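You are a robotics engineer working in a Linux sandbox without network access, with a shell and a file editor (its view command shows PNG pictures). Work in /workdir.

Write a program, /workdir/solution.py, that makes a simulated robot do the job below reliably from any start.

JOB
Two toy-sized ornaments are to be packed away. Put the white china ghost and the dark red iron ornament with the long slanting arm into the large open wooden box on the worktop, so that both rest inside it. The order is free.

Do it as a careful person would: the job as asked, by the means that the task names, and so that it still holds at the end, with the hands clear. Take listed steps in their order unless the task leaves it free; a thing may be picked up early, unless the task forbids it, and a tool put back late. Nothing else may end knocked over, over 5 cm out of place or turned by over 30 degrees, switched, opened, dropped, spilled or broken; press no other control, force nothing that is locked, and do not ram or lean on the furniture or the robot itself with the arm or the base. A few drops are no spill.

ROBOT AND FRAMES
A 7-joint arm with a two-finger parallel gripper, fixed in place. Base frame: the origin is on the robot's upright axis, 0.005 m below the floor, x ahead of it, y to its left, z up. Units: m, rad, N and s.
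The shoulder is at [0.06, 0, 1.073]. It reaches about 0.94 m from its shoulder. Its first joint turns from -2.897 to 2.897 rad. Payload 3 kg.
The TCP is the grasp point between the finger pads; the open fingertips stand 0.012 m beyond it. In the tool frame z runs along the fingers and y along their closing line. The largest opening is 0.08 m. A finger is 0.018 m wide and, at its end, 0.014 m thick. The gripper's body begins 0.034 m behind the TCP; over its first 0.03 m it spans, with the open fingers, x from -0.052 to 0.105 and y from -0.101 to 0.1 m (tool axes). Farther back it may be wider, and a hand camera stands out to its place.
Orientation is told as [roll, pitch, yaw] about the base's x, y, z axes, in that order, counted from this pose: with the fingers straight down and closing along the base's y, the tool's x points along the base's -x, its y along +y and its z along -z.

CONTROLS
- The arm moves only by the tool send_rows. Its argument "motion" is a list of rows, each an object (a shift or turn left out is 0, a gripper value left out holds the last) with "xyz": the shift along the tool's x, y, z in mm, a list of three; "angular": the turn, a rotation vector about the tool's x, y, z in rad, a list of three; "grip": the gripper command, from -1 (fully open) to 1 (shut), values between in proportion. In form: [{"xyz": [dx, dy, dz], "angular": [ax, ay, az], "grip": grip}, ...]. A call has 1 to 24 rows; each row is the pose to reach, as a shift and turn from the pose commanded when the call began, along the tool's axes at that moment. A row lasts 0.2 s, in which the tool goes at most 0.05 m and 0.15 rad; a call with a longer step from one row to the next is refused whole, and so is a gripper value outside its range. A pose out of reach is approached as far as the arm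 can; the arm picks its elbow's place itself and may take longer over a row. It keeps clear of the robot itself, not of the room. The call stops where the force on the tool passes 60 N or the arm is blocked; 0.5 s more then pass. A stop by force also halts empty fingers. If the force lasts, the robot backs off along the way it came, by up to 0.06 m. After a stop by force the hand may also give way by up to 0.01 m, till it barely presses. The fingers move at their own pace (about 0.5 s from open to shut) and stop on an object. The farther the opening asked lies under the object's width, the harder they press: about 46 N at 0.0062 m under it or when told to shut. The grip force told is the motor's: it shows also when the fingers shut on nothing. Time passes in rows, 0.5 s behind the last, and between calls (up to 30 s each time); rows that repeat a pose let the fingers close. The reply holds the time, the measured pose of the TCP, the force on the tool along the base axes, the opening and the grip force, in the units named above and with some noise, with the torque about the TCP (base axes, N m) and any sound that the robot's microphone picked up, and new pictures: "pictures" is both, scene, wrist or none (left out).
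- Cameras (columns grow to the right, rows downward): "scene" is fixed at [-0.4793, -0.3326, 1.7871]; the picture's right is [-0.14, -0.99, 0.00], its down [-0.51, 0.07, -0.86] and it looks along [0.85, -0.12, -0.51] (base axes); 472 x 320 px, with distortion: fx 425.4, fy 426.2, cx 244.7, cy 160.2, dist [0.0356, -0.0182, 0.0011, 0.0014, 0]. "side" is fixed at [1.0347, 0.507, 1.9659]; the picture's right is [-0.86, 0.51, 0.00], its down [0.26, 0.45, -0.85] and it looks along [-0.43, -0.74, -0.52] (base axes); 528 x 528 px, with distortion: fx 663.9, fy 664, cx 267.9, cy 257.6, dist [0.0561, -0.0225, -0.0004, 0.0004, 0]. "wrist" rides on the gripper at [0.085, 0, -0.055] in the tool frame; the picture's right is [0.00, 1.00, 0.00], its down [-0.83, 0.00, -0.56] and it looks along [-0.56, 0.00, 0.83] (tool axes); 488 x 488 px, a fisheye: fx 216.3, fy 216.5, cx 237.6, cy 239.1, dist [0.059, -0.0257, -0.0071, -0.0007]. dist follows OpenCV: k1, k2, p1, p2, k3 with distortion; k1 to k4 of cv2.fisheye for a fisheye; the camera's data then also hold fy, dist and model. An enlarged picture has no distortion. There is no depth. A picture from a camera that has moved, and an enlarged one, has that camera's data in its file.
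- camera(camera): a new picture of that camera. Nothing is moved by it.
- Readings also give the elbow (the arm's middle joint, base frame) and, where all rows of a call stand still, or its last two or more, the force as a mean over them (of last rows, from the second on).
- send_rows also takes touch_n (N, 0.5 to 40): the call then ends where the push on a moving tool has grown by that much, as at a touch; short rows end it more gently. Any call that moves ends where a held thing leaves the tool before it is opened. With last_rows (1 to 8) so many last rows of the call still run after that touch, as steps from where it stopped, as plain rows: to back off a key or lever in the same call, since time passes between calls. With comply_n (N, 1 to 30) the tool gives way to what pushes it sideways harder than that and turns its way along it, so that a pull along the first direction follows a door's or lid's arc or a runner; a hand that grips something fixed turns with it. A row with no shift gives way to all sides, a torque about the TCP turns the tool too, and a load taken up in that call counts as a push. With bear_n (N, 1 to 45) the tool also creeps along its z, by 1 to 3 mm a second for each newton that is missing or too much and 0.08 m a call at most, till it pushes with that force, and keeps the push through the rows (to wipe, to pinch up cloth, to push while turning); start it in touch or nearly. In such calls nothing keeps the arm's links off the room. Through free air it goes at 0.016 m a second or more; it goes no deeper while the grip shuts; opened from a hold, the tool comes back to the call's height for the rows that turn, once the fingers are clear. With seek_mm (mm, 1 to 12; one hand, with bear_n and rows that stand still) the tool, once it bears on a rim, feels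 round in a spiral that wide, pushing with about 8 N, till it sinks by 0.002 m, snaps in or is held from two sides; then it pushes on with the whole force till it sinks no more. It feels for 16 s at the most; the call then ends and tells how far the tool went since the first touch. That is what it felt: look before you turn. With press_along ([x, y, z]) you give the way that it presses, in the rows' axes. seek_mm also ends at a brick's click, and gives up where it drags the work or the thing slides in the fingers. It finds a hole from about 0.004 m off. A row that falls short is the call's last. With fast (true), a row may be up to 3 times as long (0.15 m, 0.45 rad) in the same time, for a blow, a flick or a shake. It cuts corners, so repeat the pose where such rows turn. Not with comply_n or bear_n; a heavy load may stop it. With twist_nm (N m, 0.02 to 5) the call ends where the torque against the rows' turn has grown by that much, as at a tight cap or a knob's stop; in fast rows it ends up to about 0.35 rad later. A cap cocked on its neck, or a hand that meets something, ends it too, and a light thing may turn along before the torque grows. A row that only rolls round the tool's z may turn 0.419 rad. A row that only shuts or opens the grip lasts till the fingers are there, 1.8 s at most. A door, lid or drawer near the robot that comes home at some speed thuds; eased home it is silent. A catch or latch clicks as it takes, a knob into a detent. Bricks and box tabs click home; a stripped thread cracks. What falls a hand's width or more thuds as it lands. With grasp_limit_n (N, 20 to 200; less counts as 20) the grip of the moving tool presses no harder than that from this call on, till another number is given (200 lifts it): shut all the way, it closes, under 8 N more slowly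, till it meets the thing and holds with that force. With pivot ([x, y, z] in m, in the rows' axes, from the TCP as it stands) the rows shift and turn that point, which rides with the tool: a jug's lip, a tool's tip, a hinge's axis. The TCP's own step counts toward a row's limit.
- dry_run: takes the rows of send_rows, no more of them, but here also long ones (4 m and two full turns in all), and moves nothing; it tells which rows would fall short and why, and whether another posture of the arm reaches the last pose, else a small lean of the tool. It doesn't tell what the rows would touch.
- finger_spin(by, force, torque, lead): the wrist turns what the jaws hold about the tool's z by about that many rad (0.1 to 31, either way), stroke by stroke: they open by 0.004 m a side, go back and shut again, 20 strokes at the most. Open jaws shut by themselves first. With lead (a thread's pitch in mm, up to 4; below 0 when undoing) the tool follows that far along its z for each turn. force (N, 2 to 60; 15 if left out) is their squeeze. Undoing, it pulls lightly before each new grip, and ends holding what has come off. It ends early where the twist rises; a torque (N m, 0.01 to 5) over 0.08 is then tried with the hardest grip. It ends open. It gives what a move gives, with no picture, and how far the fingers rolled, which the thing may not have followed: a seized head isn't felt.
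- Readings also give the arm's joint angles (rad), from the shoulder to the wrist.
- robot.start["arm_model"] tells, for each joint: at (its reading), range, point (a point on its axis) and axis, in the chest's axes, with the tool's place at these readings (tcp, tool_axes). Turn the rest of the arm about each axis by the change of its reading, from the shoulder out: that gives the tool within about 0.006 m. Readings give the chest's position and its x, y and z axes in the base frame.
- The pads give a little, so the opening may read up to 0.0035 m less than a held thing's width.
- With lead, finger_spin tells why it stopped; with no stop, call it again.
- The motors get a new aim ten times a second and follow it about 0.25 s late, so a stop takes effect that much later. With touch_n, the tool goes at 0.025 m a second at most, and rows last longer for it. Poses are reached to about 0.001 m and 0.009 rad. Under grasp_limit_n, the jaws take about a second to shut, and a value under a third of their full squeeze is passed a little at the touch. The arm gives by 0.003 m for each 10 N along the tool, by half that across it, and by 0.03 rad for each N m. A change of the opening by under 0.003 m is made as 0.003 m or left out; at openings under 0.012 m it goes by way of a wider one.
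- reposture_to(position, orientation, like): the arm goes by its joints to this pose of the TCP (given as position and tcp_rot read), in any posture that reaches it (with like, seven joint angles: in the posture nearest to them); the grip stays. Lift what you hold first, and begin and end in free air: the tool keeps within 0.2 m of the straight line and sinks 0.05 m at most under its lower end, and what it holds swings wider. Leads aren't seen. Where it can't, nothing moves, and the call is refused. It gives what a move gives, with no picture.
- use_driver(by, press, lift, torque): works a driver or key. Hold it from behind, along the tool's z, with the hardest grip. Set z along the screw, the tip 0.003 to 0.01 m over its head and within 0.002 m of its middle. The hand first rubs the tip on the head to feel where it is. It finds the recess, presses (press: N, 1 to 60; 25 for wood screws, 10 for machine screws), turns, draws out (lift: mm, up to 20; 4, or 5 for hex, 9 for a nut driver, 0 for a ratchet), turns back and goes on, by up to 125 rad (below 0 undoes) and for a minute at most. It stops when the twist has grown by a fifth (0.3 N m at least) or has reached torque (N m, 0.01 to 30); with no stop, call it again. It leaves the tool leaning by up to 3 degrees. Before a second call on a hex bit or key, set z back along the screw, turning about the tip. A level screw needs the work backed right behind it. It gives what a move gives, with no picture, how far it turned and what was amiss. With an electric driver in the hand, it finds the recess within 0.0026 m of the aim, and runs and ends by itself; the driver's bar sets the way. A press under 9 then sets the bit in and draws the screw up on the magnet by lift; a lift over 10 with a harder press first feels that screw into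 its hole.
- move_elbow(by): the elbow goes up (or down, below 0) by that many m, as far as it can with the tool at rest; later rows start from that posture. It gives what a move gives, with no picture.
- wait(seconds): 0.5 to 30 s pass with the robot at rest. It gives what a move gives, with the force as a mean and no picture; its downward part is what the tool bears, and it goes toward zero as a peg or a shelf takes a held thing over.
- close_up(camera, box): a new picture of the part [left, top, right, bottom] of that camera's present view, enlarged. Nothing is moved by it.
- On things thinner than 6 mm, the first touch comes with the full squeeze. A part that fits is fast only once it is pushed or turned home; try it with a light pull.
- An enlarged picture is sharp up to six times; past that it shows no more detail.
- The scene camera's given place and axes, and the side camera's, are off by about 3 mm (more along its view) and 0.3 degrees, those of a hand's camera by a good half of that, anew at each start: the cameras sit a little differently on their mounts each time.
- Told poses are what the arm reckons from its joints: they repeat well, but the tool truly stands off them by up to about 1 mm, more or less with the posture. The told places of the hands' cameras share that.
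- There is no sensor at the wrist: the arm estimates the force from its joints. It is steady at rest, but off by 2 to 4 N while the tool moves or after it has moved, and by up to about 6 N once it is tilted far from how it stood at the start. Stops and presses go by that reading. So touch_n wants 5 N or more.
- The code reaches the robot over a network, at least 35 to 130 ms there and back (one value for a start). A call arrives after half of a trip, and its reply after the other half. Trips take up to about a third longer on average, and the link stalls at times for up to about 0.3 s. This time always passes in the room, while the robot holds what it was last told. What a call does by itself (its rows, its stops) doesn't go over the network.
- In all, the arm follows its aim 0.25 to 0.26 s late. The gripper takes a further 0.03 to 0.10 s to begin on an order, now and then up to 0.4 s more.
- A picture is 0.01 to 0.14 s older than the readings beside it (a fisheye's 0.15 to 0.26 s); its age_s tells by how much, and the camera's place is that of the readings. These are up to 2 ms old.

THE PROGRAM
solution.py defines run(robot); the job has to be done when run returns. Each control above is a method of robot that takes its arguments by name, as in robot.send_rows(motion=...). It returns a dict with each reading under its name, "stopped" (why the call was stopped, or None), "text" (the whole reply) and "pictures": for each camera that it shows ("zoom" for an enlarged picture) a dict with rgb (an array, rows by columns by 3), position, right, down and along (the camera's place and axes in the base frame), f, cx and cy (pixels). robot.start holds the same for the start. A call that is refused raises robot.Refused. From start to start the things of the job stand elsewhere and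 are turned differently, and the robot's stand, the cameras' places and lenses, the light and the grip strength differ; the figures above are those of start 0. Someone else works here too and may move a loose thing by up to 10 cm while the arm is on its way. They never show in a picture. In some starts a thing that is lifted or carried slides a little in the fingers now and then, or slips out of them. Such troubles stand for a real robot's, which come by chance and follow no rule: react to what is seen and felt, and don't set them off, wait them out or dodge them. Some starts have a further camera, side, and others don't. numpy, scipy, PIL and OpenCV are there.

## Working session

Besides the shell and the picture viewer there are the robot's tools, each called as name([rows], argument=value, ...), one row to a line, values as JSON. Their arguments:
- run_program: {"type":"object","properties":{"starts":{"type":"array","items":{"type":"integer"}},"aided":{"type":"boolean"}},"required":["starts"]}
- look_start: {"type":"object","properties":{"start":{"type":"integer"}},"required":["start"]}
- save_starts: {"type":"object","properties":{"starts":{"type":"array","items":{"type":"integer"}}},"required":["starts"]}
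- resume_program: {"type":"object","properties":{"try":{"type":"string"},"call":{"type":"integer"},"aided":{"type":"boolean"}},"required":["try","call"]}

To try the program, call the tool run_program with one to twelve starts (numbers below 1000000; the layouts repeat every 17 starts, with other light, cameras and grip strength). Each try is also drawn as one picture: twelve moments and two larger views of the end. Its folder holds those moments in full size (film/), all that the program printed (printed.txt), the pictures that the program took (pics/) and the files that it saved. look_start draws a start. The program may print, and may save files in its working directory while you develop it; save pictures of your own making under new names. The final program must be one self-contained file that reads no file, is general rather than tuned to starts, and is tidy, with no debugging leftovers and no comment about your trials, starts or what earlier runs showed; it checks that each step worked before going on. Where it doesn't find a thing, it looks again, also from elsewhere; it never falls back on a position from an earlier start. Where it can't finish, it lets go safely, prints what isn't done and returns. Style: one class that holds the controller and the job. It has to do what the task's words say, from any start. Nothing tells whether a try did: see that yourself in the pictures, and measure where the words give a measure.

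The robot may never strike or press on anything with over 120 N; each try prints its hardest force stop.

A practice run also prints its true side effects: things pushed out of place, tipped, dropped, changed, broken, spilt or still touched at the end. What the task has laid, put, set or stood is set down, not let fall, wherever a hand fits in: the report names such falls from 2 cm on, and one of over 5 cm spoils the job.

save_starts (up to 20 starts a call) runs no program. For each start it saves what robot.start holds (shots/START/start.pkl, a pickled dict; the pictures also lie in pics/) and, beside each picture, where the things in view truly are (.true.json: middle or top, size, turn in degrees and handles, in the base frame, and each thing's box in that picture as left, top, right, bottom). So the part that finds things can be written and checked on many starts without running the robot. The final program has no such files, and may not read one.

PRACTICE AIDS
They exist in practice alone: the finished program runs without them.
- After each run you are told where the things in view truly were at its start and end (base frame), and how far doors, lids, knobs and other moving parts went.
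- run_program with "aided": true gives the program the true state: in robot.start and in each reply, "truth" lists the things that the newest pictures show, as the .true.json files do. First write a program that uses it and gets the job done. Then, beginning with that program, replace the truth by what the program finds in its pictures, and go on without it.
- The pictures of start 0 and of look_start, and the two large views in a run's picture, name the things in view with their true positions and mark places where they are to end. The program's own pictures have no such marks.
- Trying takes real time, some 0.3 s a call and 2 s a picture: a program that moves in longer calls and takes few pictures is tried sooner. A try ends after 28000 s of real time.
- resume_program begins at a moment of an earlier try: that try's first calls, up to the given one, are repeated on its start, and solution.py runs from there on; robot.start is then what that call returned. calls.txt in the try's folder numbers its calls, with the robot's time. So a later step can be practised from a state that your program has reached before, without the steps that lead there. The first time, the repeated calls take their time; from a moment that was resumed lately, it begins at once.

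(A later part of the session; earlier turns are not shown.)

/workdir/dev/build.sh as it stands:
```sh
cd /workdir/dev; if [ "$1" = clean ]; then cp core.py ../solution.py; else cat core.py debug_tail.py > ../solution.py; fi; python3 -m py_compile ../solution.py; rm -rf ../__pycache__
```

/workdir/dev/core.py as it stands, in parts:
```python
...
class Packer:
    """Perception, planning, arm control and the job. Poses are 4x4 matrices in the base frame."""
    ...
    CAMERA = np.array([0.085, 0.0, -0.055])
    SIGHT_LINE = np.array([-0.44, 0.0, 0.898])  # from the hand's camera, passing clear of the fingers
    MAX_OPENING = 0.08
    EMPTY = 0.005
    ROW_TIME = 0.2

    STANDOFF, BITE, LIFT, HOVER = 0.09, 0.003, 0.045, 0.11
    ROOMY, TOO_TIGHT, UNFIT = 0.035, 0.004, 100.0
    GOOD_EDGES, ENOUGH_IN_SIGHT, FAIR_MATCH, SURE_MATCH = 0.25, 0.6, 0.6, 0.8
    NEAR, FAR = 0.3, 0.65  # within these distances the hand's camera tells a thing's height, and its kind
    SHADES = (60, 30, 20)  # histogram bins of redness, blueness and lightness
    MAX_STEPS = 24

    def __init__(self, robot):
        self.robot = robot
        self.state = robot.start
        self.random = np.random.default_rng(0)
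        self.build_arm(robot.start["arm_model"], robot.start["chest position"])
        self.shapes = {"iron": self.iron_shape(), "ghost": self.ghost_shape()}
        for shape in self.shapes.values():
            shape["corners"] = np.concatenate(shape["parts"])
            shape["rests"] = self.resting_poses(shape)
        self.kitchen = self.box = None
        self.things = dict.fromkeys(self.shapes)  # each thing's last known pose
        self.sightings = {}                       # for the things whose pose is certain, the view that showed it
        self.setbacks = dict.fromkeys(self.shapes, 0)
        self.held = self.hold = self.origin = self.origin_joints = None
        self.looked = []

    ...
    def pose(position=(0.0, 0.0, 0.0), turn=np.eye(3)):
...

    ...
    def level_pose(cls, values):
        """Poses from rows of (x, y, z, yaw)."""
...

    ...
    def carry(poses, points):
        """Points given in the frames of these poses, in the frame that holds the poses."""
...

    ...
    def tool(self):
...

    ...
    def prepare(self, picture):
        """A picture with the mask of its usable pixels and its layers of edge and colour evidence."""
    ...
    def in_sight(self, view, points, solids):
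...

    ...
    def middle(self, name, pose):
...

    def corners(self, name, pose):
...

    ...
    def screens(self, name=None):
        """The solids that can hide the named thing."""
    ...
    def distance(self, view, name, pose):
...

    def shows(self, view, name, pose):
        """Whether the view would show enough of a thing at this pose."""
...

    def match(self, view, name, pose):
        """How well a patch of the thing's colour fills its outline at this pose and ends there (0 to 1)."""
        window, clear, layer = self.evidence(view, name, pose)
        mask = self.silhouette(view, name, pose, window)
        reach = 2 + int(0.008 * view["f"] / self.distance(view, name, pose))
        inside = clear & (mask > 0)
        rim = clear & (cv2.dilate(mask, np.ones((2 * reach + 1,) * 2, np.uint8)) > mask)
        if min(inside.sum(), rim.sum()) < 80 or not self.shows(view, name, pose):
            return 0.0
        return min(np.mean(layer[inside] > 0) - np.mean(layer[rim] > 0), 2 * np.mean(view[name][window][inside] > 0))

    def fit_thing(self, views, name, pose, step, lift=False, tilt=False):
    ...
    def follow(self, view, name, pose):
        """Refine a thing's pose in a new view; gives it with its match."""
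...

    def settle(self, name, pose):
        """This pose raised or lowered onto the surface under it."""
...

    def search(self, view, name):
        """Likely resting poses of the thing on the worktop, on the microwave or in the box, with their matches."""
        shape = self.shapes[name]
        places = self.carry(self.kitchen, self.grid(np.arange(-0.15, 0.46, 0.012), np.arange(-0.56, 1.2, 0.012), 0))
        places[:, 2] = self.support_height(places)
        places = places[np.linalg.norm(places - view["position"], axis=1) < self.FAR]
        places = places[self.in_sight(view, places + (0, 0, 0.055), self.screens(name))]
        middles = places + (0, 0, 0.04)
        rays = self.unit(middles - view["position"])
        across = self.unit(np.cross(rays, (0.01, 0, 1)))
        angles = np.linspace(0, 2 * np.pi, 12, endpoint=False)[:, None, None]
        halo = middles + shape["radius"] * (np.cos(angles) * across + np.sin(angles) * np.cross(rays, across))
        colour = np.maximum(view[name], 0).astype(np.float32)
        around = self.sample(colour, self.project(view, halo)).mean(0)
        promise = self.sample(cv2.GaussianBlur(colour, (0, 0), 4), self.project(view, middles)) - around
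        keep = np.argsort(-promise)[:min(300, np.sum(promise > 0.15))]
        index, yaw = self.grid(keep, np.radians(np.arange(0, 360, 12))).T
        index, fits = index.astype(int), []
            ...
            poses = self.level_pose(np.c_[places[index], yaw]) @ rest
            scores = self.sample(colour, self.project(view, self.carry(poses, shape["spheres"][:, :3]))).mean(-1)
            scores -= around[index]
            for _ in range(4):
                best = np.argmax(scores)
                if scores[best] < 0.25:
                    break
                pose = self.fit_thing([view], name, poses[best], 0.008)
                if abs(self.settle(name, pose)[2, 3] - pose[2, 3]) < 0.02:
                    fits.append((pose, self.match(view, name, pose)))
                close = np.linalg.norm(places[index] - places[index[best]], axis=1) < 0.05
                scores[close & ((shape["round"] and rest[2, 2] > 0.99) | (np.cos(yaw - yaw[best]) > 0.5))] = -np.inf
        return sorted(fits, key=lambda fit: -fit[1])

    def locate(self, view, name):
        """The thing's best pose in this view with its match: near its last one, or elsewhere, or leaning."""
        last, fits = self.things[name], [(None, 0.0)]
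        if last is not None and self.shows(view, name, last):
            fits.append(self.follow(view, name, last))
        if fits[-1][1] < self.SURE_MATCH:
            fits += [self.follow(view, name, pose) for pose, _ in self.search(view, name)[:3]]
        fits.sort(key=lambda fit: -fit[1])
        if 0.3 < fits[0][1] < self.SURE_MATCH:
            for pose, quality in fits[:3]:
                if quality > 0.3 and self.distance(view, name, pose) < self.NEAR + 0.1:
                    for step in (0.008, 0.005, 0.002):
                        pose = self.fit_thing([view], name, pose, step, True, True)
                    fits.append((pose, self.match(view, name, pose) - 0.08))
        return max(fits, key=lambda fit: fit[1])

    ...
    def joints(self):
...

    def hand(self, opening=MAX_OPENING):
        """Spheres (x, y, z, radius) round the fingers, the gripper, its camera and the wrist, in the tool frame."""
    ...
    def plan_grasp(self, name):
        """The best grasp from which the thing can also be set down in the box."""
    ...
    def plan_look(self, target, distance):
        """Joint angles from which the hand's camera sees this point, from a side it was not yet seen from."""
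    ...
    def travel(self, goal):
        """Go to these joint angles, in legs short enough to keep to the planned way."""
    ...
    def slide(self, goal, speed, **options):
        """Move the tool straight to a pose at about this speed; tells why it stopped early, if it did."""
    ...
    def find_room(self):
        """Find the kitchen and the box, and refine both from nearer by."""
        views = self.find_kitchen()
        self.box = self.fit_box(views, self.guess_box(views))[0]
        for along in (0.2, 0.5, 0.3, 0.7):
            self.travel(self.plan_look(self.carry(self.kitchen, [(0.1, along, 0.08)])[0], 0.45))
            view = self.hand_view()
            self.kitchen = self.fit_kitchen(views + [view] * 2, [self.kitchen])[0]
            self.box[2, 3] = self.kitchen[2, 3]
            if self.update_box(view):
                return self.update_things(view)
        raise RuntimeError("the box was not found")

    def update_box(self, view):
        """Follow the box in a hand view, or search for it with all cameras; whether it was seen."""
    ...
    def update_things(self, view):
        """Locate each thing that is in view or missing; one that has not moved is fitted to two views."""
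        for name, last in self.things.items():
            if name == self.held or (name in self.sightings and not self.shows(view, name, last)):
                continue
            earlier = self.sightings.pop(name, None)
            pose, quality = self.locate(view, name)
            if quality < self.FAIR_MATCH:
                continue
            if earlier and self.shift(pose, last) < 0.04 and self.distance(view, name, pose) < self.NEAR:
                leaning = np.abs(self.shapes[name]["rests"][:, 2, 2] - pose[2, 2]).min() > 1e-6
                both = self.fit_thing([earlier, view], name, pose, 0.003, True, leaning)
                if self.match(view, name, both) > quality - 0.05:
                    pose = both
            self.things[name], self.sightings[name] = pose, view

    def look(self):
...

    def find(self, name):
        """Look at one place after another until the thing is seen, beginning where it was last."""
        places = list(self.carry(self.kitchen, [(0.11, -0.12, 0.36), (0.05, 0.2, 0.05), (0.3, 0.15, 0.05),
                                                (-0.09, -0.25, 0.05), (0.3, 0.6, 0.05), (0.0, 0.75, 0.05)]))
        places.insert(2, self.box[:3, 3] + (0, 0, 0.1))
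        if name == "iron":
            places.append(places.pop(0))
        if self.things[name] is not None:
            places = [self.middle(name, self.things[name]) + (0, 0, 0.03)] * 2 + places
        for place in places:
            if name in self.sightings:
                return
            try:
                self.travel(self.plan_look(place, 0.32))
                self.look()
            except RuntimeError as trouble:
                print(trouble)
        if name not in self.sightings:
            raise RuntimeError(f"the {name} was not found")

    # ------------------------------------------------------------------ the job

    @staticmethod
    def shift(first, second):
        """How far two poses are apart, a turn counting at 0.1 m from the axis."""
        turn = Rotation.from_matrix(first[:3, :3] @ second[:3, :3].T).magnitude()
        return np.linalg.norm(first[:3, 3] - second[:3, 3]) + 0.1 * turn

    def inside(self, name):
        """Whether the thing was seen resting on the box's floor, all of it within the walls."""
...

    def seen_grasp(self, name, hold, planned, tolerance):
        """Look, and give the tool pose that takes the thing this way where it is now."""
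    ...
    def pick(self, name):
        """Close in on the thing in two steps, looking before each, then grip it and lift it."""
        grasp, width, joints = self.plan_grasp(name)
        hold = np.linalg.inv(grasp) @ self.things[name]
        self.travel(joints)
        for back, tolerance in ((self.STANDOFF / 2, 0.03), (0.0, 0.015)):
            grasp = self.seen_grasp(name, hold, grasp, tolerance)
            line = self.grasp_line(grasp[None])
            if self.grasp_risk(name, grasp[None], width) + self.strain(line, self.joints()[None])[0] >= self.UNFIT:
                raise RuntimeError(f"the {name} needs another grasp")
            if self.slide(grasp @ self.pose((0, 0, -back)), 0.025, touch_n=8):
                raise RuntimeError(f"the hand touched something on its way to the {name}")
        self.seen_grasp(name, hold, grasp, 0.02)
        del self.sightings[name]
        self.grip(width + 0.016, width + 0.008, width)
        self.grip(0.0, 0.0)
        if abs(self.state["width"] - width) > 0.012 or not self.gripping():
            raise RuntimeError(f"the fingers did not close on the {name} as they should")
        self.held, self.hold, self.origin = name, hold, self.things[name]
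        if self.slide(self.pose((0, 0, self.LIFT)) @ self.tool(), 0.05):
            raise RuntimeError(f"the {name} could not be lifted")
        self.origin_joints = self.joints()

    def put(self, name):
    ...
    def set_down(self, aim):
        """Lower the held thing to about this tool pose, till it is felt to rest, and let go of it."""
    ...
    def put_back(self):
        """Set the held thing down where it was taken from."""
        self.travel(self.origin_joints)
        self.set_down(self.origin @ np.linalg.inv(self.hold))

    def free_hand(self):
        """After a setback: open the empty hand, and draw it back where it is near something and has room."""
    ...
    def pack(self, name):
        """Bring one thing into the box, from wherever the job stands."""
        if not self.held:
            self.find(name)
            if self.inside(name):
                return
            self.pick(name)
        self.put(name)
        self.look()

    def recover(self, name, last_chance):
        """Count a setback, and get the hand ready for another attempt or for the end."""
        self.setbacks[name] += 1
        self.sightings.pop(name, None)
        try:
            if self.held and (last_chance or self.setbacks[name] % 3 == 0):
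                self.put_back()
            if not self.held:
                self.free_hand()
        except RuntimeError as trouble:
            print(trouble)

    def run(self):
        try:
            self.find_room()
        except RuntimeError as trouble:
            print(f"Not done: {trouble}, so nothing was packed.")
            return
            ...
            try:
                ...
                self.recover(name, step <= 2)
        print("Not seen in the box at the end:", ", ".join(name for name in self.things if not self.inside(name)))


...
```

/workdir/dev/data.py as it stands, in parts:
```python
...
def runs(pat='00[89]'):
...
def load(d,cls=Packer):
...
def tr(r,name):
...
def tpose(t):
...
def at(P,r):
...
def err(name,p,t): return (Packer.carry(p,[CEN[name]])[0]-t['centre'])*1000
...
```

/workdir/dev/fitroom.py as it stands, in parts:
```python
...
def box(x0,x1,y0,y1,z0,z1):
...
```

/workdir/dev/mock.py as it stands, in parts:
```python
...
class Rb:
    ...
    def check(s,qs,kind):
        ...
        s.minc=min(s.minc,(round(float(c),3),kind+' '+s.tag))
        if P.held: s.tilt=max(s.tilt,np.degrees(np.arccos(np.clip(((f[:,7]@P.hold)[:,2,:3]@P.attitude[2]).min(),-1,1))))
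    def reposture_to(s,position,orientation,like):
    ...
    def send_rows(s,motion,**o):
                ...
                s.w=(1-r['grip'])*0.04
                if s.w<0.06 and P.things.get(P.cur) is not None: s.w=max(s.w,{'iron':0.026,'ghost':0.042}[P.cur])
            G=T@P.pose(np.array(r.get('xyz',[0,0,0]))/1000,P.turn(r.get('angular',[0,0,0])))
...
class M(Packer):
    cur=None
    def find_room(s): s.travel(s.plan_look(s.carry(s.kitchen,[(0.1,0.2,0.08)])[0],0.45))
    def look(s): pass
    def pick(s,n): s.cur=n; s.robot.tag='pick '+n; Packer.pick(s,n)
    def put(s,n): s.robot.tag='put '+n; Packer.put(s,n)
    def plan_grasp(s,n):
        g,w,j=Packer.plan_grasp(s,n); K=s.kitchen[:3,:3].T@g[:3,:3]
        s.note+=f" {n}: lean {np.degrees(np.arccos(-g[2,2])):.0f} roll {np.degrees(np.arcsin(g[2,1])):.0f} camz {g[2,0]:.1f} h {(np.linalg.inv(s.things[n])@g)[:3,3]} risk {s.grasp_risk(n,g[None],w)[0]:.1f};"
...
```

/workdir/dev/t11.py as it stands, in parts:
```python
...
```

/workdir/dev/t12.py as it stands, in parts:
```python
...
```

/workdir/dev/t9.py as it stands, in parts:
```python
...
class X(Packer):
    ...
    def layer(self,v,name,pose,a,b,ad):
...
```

```bash
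cd /workdir/dev; python3 - <<'E'
s=open('core.py').read()
def rep(a,b):
    global s
    assert s.count(a)==1,(s.count(a),a)
    s=s.replace(a,b)
rep('''        """How well a patch of the thing's colour fills its outline at this pose and ends there (0 to 1)."""
''','''        """How well a patch of the thing's colour fills its outline at this pose and ends sharply there (0 to 1)."""
''')
rep('''        return min(np.mean(layer[inside] > 0) - np.mean(layer[rim] > 0), 2 * np.mean(view[name][window][inside] > 0))
''','''        dy, dx = np.gradient(cv2.GaussianBlur(mask.astype(np.float32), (0, 0), 0.8))
        steep, edge = np.hypot(dx, dy) + 1e-9, (view["edges"][0][window] + view["edges"][1][window]) / 2
        along = (edge[..., 0] * (dx * dx - dy * dy) + edge[..., 1] * 2 * dx * dy) / steep
        return min(np.mean(layer[inside] > 0) - np.mean(layer[rim] > 0), 2 * np.mean(view[name][window][inside] > 0),
                   self.SHARPNESS * along[clear].sum() / steep[clear].sum())
''')
rep('''    SHADES = (60''','''    SHARPNESS = 1.8
    SHADES = (60''')
rep('''                if abs(self.settle(name, pose)[2, 3] - pose[2, 3]) < 0.02:
                    fits''','''                if abs(self.settle(name, pose)[2, 3] - pose[2, 3]) < 0.02 and self.credible(view, name, pose):
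                    fits''')
rep('''    def search(self, view, name):''','''    def credible(self, view, name, pose):
        """Whether a thing found at this pose would be over the worktop and almost wholly in the picture."""
        inward = self.carry(np.linalg.inv(self.kitchen), [self.middle(name, pose)])[0, 0]
        return inward > self.WORKTOP[0] and self.in_sight(view, self.corners(name, pose), []).mean() > 0.8

    def search(self, view, name):''')
rep('''        places = places[self.in_sight(view, places + (0, 0, 0.055), self.screens(name))]
''','''        places = places[self.in_sight(view, places + (0, 0, 0.055), self.screens(name))]
        if not len(places):
            return []
''')
open('core.py','w').write(s)
E
export OMP_NUM_THREADS=1 OPENBLAS_NUM_THREADS=1
(time python3 t11.py ghost) > g.txt 2>&1 & (time python3 t11.py iron) > i.txt 2>&1; wait; cat g.txt i.txt
```

```text
ghost good 65 q [0.727 0.867 0.922 0.939 0.96 ] time 0.5625638621194022
s/008_start0 0 True q 0.43 e 45 d 0.39 tilt 100/0
s/008_start3 0 True q 0.65 e 62 d 0.42 tilt 100/0
s/008_start4 3 False q 0.48 e 609 d 0.65 tilt 100/0
s/008_start5 10 True q 0.78 e 45 d 0.21 tilt 0/0
s/009_start7 9 True q 0.59 e 294 d 0.11 tilt 0/0
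s/009_start8 0 False q 0.63 e 95 d 0.31 tilt 92/0
s/009_start8 1 False q 0.55 e 415 d 0.28 tilt 169/0
/009_start13 4 False q 0.47 e 450 d 0.70 tilt 100/0
/009_start13 6 False q 0.47 e 386 d 0.34 tilt 100/0
/009_start14 0 False q 0.46 e 133 d 0.44 tilt 100/0

real	2m17.036s
user	2m14.789s
sys	0m1.141s
iron good 110 q [0.199 0.87  0.934 0.951 0.978] time 0.9126076463590632
s/008_start0 2 True q 0.82 e 55 d 0.11 tilt 5/0
s/008_start0 5 True q 0.86 e 63 d 0.11 tilt 0/0
s/008_start2 0 False q 0.97 e 2 d 0.49 tilt 0/0
s/008_start2 2 True q 0.27 e 54 d 0.13 tilt 106/0
s/008_start3 9 True q 0.67 e 15 d 0.22 tilt 0/0
s/008_start5 0 True q 0.54 e 31 d 0.54 tilt 0/0
s/009_start6 2 True q 0.64 e 7 d 0.11 tilt 3/0
s/009_start8 9 True q 0.67 e 7 d 0.27 tilt 0/0
s/009_start9 7 True q 0.87 e 19 d 0.21 tilt 0/0
/009_start10 7 True q 0.81 e 18 d 0.12 tilt 0/0
/009_start11 2 True q 0.80 e 42 d 0.13 tilt 0/0
/009_start12 8 True q 0.00 e -1 d 0.21 tilt -1/0
/009_start13 5 True q 0.42 e 67 d 0.56 tilt 106/0
/009_start13 10 True q 0.93 e 40 d 0.12 tilt 0/0
/009_start13 13 True q 0.45 e 24 d 0.10 tilt 106/106
/009_start13 15 True q 0.12 e 62 d 0.10 tilt 106/106
/009_start13 17 True q 0.00 e -1 d 0.10 tilt -1/106
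/009_start13 19 True q 0.20 e 5 d 0.10 tilt 106/106
/009_start14 8 True q 0.46 e 93 d 0.27 tilt 106/0
/009_start16 2 True q 0.82 e 44 d 0.11 tilt 7/0

real	3m27.470s
user	3m25.176s
sys	0m1.245s
```

```bash
cd /workdir/dev; export OMP_NUM_THREADS=1 OPENBLAS_NUM_THREADS=1; python3 t12.py ghost 0.45; cp ../viz/a.png ../viz/b.png; python3 t12.py iron 0.45
```

```text
(no output)
```

View /workdir/viz/b.png

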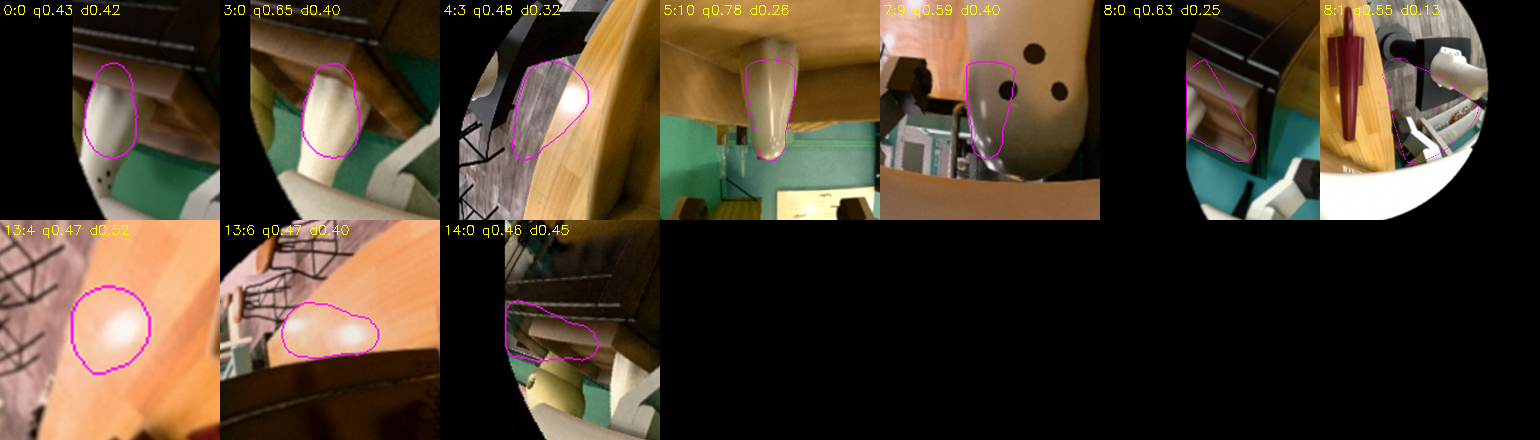

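View /workdir/viz/a.png

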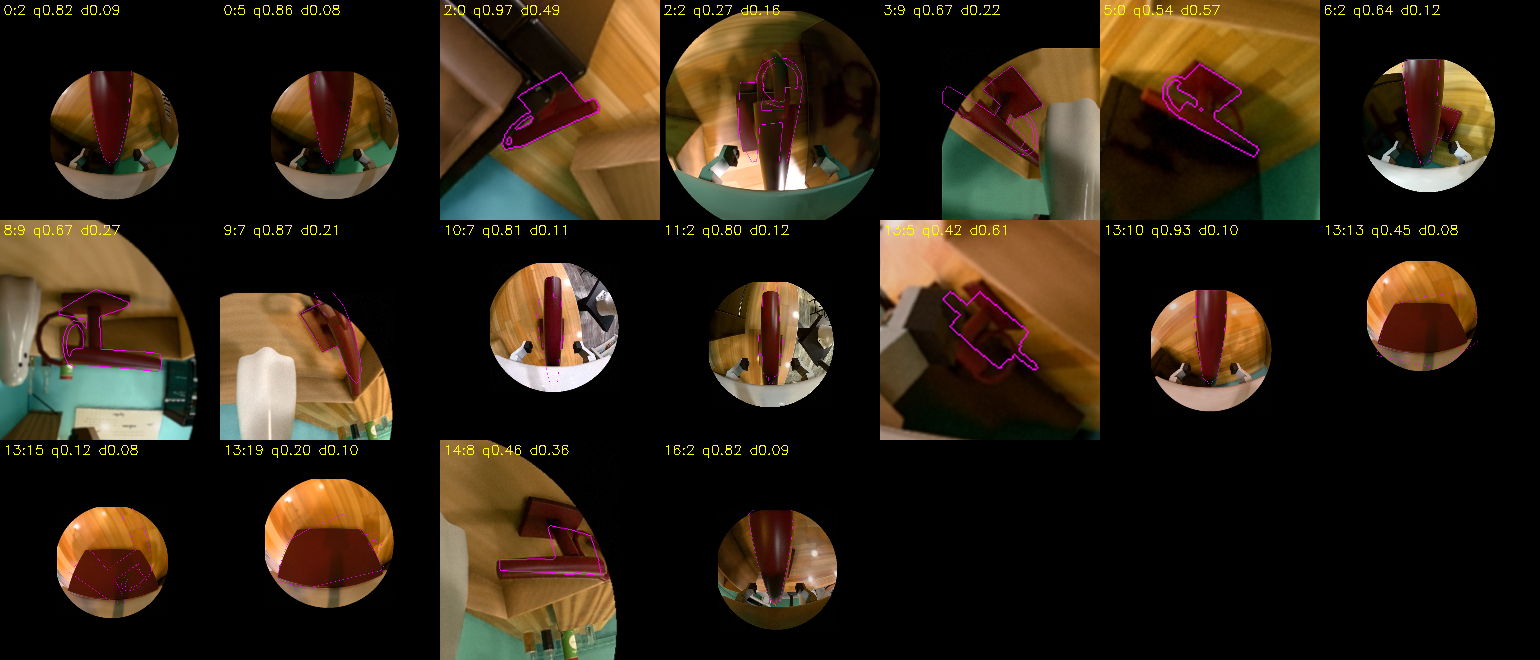

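```bash
cd /workdir/dev; cat > t14.py <<'E'
# tracking from a perturbed prior, and from a wrong prior
from data import *
name=sys.argv[1]; rng=np.random.default_rng(0); G=[];B=[]
for d in runs(sys.argv[2] if len(sys.argv)>2 else '00[89]'):
    P,start,rec=load(d)
    for k,r in enumerate(rec[:22]):
        t=tr(r,name)
        if r['held']==name or not t or t['tilt']>3: continue
        v=at(P,r); T=tpose(t)
        if not P.shows(v,name,T): continue
        p0=P.pose(rng.normal(0,0.003,3))@T@P.level_pose([0,0,0,rng.normal(0,0.04)])
        p,q=P.follow(v,name,p0); e=err(name,p,t); dist=P.distance(v,name,T)
        ye=np.degrees(np.arctan2((T[:3,:3].T@p[:3,:3])[1,0],(T[:3,:3].T@p[:3,:3])[0,0])) if name=='iron' else 0
        G.append((q,np.linalg.norm(e),abs(ye),dist))
        if q<0.75 or np.linalg.norm(e)>9: print(d[-12:],k,'q %.2f d %.2f'%(q,dist),e.round(),round(ye))
        if dist<0.35:
            a=rng.uniform(0,6.28); s=rng.uniform(0.03,0.1)
            p0=P.pose((s*np.cos(a),s*np.sin(a),0))@T@P.level_pose([0,0,0,rng.uniform(-0.5,0.5)])
            if P.shows(v,name,p0):
                p,q=P.follow(v,name,p0); e=np.linalg.norm(err(name,p,t))
                if e>12: B.append((q,P.shift(p,p0),dist))
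print(name,'tracked',len(G),'\n',np.percentile(G,[0,2,10,50,90,100],axis=0)); B=np.array(B); print('wrong',len(B),B[np.argsort(-B[:,0])[:10]])
E
export OMP_NUM_THREADS=1 OPENBLAS_NUM_THREADS=1
(time python3 t14.py ghost) > g.txt 2>&1 & (time python3 t14.py iron) > i.txt 2>&1; wait; cat g.txt i.txt
```

```text
s/008_start0 0 q 0.50 d 0.39 [-2. 10.  2.] 0
s/008_start0 16 q 0.94 d 0.43 [-8.  5.  5.] 0
s/008_start2 10 q 0.91 d 0.44 [-2. -8.  5.] 0
s/008_start3 0 q 0.95 d 0.43 [-20.  -5.  -2.] 0
s/008_start5 10 q 0.83 d 0.22 [-10.  -1.   1.] 0
s/009_start6 9 q 0.71 d 0.37 [-4. -2. -4.] 0
s/009_start8 10 q 0.94 d 0.39 [ -5. -11.   8.] 0
ghost tracked 69 
 [[ 0.496  1.08   0.     0.099]
 [ 0.745  1.419  0.     0.1  ]
 [ 0.884  1.846  0.     0.107]
 [ 0.94   3.174  0.     0.197]
 [ 0.952  7.621  0.     0.395]
 [ 0.965 21.276  0.     0.461]]
wrong 30 [[0.905 0.086 0.191]
 [0.746 0.021 0.219]
 [0.403 0.018 0.197]
 [0.346 0.067 0.206]
 [0.276 0.044 0.203]
 [0.248 0.057 0.203]
 [0.102 0.028 0.106]
 [0.098 0.031 0.191]
 [0.087 0.058 0.301]
 [0.068 0.081 0.121]]

real	0m50.812s
user	0m49.137s
sys	0m1.200s
s/008_start2 2 q 0.66 d 0.13 [-3. -4. -2.] 1
s/008_start4 2 q 0.95 d 0.12 [-8.  6.  3.] 0
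s/009_start6 0 q 0.90 d 0.56 [10. -8. -4.] 0
/009_start11 0 q 0.96 d 0.46 [ 3. -7. -6.] 0
/009_start13 5 q 0.75 d 0.56 [ 16. -16.  -6.] 2
/009_start13 10 q 0.91 d 0.12 [-10.  -3.   1.] 0
/009_start16 2 q 0.85 d 0.12 [27. -9.  3.] 0
iron tracked 115 
 [[ 0.657  0.671  0.015  0.119]
 [ 0.849  0.921  0.025  0.119]
 [ 0.896  1.613  0.104  0.123]
 [ 0.949  3.306  0.395  0.214]
 [ 0.965  6.771  1.17   0.505]
 [ 0.977 28.362  2.356  0.641]]
wrong 50 [[0.867 0.076 0.238]
 [0.487 0.077 0.198]
 [0.478 0.062 0.258]
 [0.447 0.11  0.231]
 [0.375 0.084 0.234]
 [0.362 0.027 0.2  ]
 [0.356 0.053 0.119]
 [0.347 0.033 0.119]
 [0.31  0.04  0.121]
 [0.293 0.037 0.195]]

real	1m5.447s
user	1m3.794s
sys	0m1.181s
```

```bash
cd /workdir/dev; python3 - <<'E'
s=open('core.py').read()
def rep(a,b):
    global s
    assert s.count(a)==1,(s.count(a),a)
    s=s.replace(a,b)
rep('''    GOOD_EDGES, ENOUGH_IN_SIGHT, FAIR_MATCH, SURE_MATCH = 0.25, 0.6, 0.6, 0.8
    NEAR, FAR = 0.3, 0.65  # within these distances the hand's camera tells a thing's height, and its kind
    SHARPNESS = 1.8
''','''    GOOD_EDGES, ENOUGH_IN_SIGHT, FAIR_MATCH, SURE_MATCH = 0.25, 0.6, 0.55, 0.8
    NEAR, CLEAR, FAR = 0.3, 0.42, 0.65  # up to which the hand's camera tells a thing's height, its pose, its place
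''')
rep("self.SHARPNESS * along","1.8 * along")
rep("self.distance(view, name, pose) < self.NEAR + 0.1:","self.distance(view, name, pose) < self.CLEAR:")
rep('''        self.held = self.hold = self.origin = self.origin_joints = None
''','''        self.sought = self.held = self.hold = self.origin = self.origin_joints = None
''')
rep('''        """Locate each thing that is in view or missing; one that has not moved is fitted to two views."""
        for name, last in self.things.items():
            if name == self.held or (name in self.sightings and not self.shows(view, name, last)):
                continue
''','''        """Locate each thing that should be in view or is sought; one that has not moved is fitted to two views."""
        for name, last in self.things.items():
            missing = name == self.sought and name not in self.sightings
            if name == self.held or not (missing or last is not None and self.shows(view, name, last)):
                continue
''')
rep('''            if self.update_box(view):
                return self.update_things(view)
''','''            if self.update_box(view):
                self.sought = "iron"
                return self.update_things(view)
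''')
a=s.index("    def find(self, name):"); b=s.index("    # ------------------------------------------------------------------ the job")
s=s[:a]+'''    def find(self, name):
        """Look till the thing is seen from nearby: where it was last, and then at one place after another."""
        places = list(self.carry(self.kitchen, [(0.11, -0.12, 0.36), (0.05, 0.2, 0.05), (0.3, 0.15, 0.05),
                                                (-0.09, -0.25, 0.05), (0.3, 0.6, 0.05), (0.0, 0.75, 0.05)]))
        places.insert(2, self.box[:3, 3] + (0, 0, 0.1))
        if name == "iron":
            places.append(places.pop(0))
        places.insert(0, places[0])
        if self.things[name] is not None:
            places = [self.middle(name, self.things[name]) + (0, 0, 0.03)] * 2 + places
        for place in places:
            if name in self.sightings:
                if self.distance(self.sightings[name], name, self.things[name]) < self.CLEAR:
                    return
                place = self.middle(name, self.things[name])
            try:
                self.travel(self.plan_look(place, 0.3))
                self.look()
            except RuntimeError as trouble:
                print(f"Setback: {trouble}.")
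        if name not in self.sightings:
            raise RuntimeError(f"the {name} was not found")

'''+s[b:]
rep('''        self.seen_grasp(name, hold, grasp, 0.02)
        del self.sightings[name]
''','''        self.seen_grasp(name, hold, grasp, 0.035)
        self.things[name] = grasp @ hold
        del self.sightings[name]
''')
rep('''        if self.slide(self.pose((0, 0, self.LIFT)) @ self.tool(), 0.05):
            raise RuntimeError(f"the {name} could not be lifted")
        self.origin_joints = self.joints()
''','''        stopped = self.slide(self.pose((0, 0, self.LIFT)) @ self.tool(), 0.05)
        self.origin_joints = self.joints()
        if stopped:
            self.put_back()
            raise RuntimeError(f"the {name} could not be lifted")
''')
rep('''        """Set the held thing down where it was taken from."""
        self.travel(self.origin_joints)
        self.set_down(self.origin @ np.linalg.inv(self.hold))
''','''        """Set the held thing down where it was taken from or, failing that, right under the hand."""
        try:
            self.travel(self.origin_joints)
            self.set_down(self.origin @ np.linalg.inv(self.hold))
        except RuntimeError:
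            if not self.held:
                raise
            self.set_down(self.settle(self.held, self.things[self.held]) @ np.linalg.inv(self.hold))
''')
rep('''        """Bring one thing into the box, from wherever the job stands."""
''','''        """Bring one thing into the box, from wherever the job stands."""
        self.sought = name
''')
rep('''                self.free_hand()
        except RuntimeError as trouble:
            print(trouble)
''','''                self.free_hand()
        except RuntimeError as trouble:
            print(f"Setback: {trouble}.")
''')
rep('''        print("Not seen in the box at the end:", ", ".join(name for name in self.things if not self.inside(name)))
''','''        left = [f"the {name} was not seen in the box" for name in self.things if not self.inside(name)]
        print(f"Not done: {' and '.join(left) or 'the last check of the box failed'}.")
''')
open('core.py','w').write(s)
E
cat > debug_tail.py <<'E'


DROP = None   # (name, nth reposture while held)


class Debug(Packer):
    def __init__(self, robot):
        self.log = open("log.txt", "w"); self.rec = []; self.truth = None; self.n = 0; self.view = None; self.carried = 0
        Packer.__init__(self, robot)
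    def say(self, *a):
        print(*a, file=self.log, flush=True)
    def command(self, control, **a):
        self.n += 1
        try:
            return Packer.command(self, control, **a)
        except RuntimeError as e:
            self.say("   !!", e); raise
        finally:
            s = self.state
            extra = [l for l in s["text"].split("\n") if not l.startswith(("time", "position", "tcp_rot", "force", "wrist_t", "width", "grasp_f", "joint", "elbow", "chest"))]
            dq = np.abs(np.array(a["like"]) - s["joint angles"]).max().round(3) if "like" in a else ""
            self.say(f"{s['time']:.1f}", getattr(control, "__name__", "?")[:9], len(a.get("motion", "")) or "", a.get("touch_n", ""), np.round(s["position"], 3).tolist(), "F", s["force"], "w", s["width"], s["grasp_force"], dq, s["stopped"] or "", *extra)
    def hand_view(self):
        self.command(self.robot.wait, seconds=0.5)
        r = self.robot.camera(camera="wrist"); self.truth = r.get("truth")
        self.view = self.prepare(r["pictures"]["wrist"])
        self.rec.append(dict(pic=r["pictures"]["wrist"], state={k: v for k, v in self.state.items() if k not in ("pictures", "truth")}, truth=self.truth,
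                             before=dict(self.things), box0=self.box, held=self.held, hold0=self.hold, sought=self.sought,
                             things=dict(self.things), box=self.box, kitchen=self.kitchen))
        return self.view
    def update_things(self, view):
        Packer.update_things(self, view)
        self.rec[-1].update(things=dict(self.things), box=self.box.copy(), kitchen=self.kitchen, hold=self.hold)
        out = []
        for key, name in (("antique", "iron"), ("china", "ghost"), ("fruit", None)):
            p = self.things[name] if name else self.box
            t = [t for t in self.truth or [] if t["name"].startswith(key)]
            o = f"{name or 'box'}"
            if p is None: o += " None"
            else:
                if name: o += " " + ("held" if name == self.held else "new" if self.sightings.get(name) is view else "old" if name in self.sightings else "LOST") + " q%.2f d%.2f" % (self.match(view, name, p), self.distance(view, name, p))
                if t:
                    c = self.carry(p, [{"iron": (0.0085, 0, 0.054), "ghost": (0, 0, 0.065), None: (0, 0, 0.045)}[name]])[0]
                    o += f" e{np.round((c - t[0]['centre']) * 1000).astype(int).tolist()} tilt {np.degrees(np.arccos(min(1,p[2, 2]))):.0f}/{t[0].get('tilt')}"
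            out.append(o)
        self.say(f"  LOOK {len(self.rec) - 1}:", " | ".join(out))
    def pick(self, name):
        self.say("PICK", name); Packer.pick(self, name)
    def put(self, name):
        self.say("PUT", name); Packer.put(self, name)
    def recover(self, name, last):
        import sys
        self.say("SETBACK", sys.exc_info()[1]); Packer.recover(self, name, last)


def run(robot):
    import pickle
    p = Debug(robot)
    try:
        p.run()
    finally:
        pickle.dump((robot.start, p.rec), open("rec.pkl", "wb"))
E
python3 - <<'E'
s=open('mock.py').read()
s=s.replace("@P.attitude[2]","@P.origin[2,:3]")
s=s.replace("    def look(s): pass\n","    def look(s):\n        for n in s.things:\n            if n!=s.held: s.sightings[n]={'position':s.carry(s.tool(),[s.CAMERA])[0]}\n")
s=s.replace("def find_room(s): s.travel(s.plan_look(s.carry(s.kitchen,[(0.1,0.2,0.08)])[0],0.45))","def find_room(s): s.travel(s.plan_look(s.carry(s.kitchen,[(0.1,0.2,0.08)])[0],0.45)); s.look()")
s=s.replace("s.w=max(s.w,{'iron':0.026,'ghost':0.042}[P.cur])","s.w=max(s.w,P.gw)")
s=s.replace("g,w,j=Packer.plan_grasp(s,n);","g,w,j=Packer.plan_grasp(s,n); s.gw=w;")
open('mock.py','w').write(s)
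E
export OMP_NUM_THREADS=1 OPENBLAS_NUM_THREADS=1
python3 mock.py 0 1 2 3 4 5 6 7 8 > g.txt 2>&1 & python3 mock.py 9 10 11 12 13 14 15 16 > i.txt 2>&1; wait; cat g.txt i.txt; bash build.sh
```

```text
Both ornaments rest in the box.
0 5s calls 48 min (0.027, 'travel put ghost') tilt 6  iron: lean 3 roll 0 camz -0.1 h [ 0.006 -0.     0.083] risk 0.0; ghost: lean 39 roll -0 camz -0.6 h [0.001 0.002 0.103] risk 0.0;
Both ornaments rest in the box.
1 5s calls 50 min (0.016, 'slide pick iron') tilt 3  iron: lean 30 roll -25 camz 0.3 h [0.023 0.001 0.085] risk 2.3; ghost: lean 21 roll -0 camz -0.4 h [0.001 0.001 0.102] risk 0.0;
Both ornaments rest in the box.
2 3s calls 50 min (0.005, 'slide pick iron') tilt 2  iron: lean 21 roll 17 camz 0.2 h [0.021 0.001 0.085] risk 5.8; ghost: lean 48 roll -0 camz -0.7 h [0.    0.002 0.103] risk 0.7;
Both ornaments rest in the box.
3 4s calls 40 min (0.025, 'travel put ghost') tilt 2  iron: lean 30 roll -27 camz 0.2 h [ 0.021 -0.001  0.085] risk 0.0; ghost: lean 48 roll -0 camz -0.7 h [ 0.001 -0.002  0.103] risk 0.1;
Both ornaments rest in the box.
4 5s calls 47 min (0.03, 'travel put ghost') tilt 4  iron: lean 3 roll 2 camz -0.0 h [ 0.006 -0.     0.083] risk 0.0; ghost: lean 39 roll -0 camz -0.6 h [0.002 0.    0.103] risk 0.0;
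Both ornaments rest in the box.
5 5s calls 47 min (0.028, 'slide pick ghost') tilt 6  iron: lean 39 roll -39 camz 0.0 h [0.022 0.002 0.085] risk 0.1; ghost: lean 39 roll -0 camz -0.6 h [-0.001 -0.002  0.103] risk 0.0;
Both ornaments rest in the box.
6 5s calls 46 min (0.026, 'travel put ghost') tilt 3  iron: lean 30 roll -30 camz -0.1 h [0.022 0.001 0.085] risk 0.4; ghost: lean 48 roll -0 camz -0.7 h [0.001 0.002 0.103] risk 0.1;
Both ornaments rest in the box.
7 5s calls 49 min (0.024, 'travel put ghost') tilt 4  iron: lean 12 roll -8 camz 0.2 h [0.006 0.    0.083] risk 0.0; ghost: lean 48 roll -0 camz -0.7 h [-0.002  0.001  0.103] risk 0.1;
Both ornaments rest in the box.
8 5s calls 43 min (0.031, 'slide pick ghost') tilt 2  iron: lean 12 roll 4 camz 0.2 h [0.005 0.    0.083] risk 0.0; ghost: lean 39 roll -0 camz -0.6 h [0.001 0.002 0.103] risk 0.1;
Both ornaments rest in the box.
9 5s calls 47 min (0.029, 'slide pick ghost') tilt 2  iron: lean 12 roll -5 camz -0.2 h [ 0.007 -0.     0.083] risk 0.0; ghost: lean 30 roll -0 camz -0.5 h [-0.     0.001  0.102] risk 0.2;
Both ornaments rest in the box.
10 4s calls 50 min (0.019, 'travel put ghost') tilt 3  iron: lean 21 roll -4 camz 0.4 h [0.007 0.    0.083] risk 0.0; ghost: lean 39 roll -0 camz -0.6 h [-0.002  0.     0.103] risk 0.0;
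Both ornaments rest in the box.
11 4s calls 50 min (0.023, 'slide pick ghost') tilt 2  iron: lean 21 roll -0 camz 0.4 h [0.007 0.    0.083] risk 0.0; ghost: lean 48 roll -0 camz -0.7 h [-0.001  0.002  0.103] risk 1.0;
Both ornaments rest in the box.
12 6s calls 46 min (0.003, 'travel ') tilt 4  iron: lean 3 roll -1 camz -0.0 h [0.006 0.    0.083] risk 0.0; ghost: lean 30 roll -0 camz -0.5 h [ 0.001 -0.001  0.102] risk 0.0;
Both ornaments rest in the box.
13 5s calls 48 min (0.032, 'slide pick iron') tilt 10  iron: lean 39 roll -39 camz 0.1 h [0.022 0.002 0.085] risk 0.1; ghost: lean 39 roll -0 camz -0.6 h [ 0.    -0.002  0.103] risk 0.0;
Both ornaments rest in the box.
14 4s calls 49 min (0.024, 'travel put ghost') tilt 3  iron: lean 30 roll -29 camz 0.1 h [0.022 0.001 0.085] risk 0.0; ghost: lean 39 roll -0 camz -0.6 h [-0.     0.002  0.103] risk 0.0;
Both ornaments rest in the box.
15 5s calls 46 min (0.018, 'slide pick iron') tilt 4  iron: lean 12 roll -7 camz -0.2 h [ 0.007 -0.     0.083] risk 2.0; ghost: lean 30 roll -0 camz -0.5 h [-0.001 -0.001  0.102] risk 0.1;
Both ornaments rest in the box.
16 5s calls 48 min (0.022, 'travel put ghost') tilt 4  iron: lean 12 roll 4 camz -0.2 h [0.007 0.    0.083] risk 0.0; ghost: lean 30 roll -0 camz -0.5 h [-0.     0.001  0.102] risk 0.0;
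```

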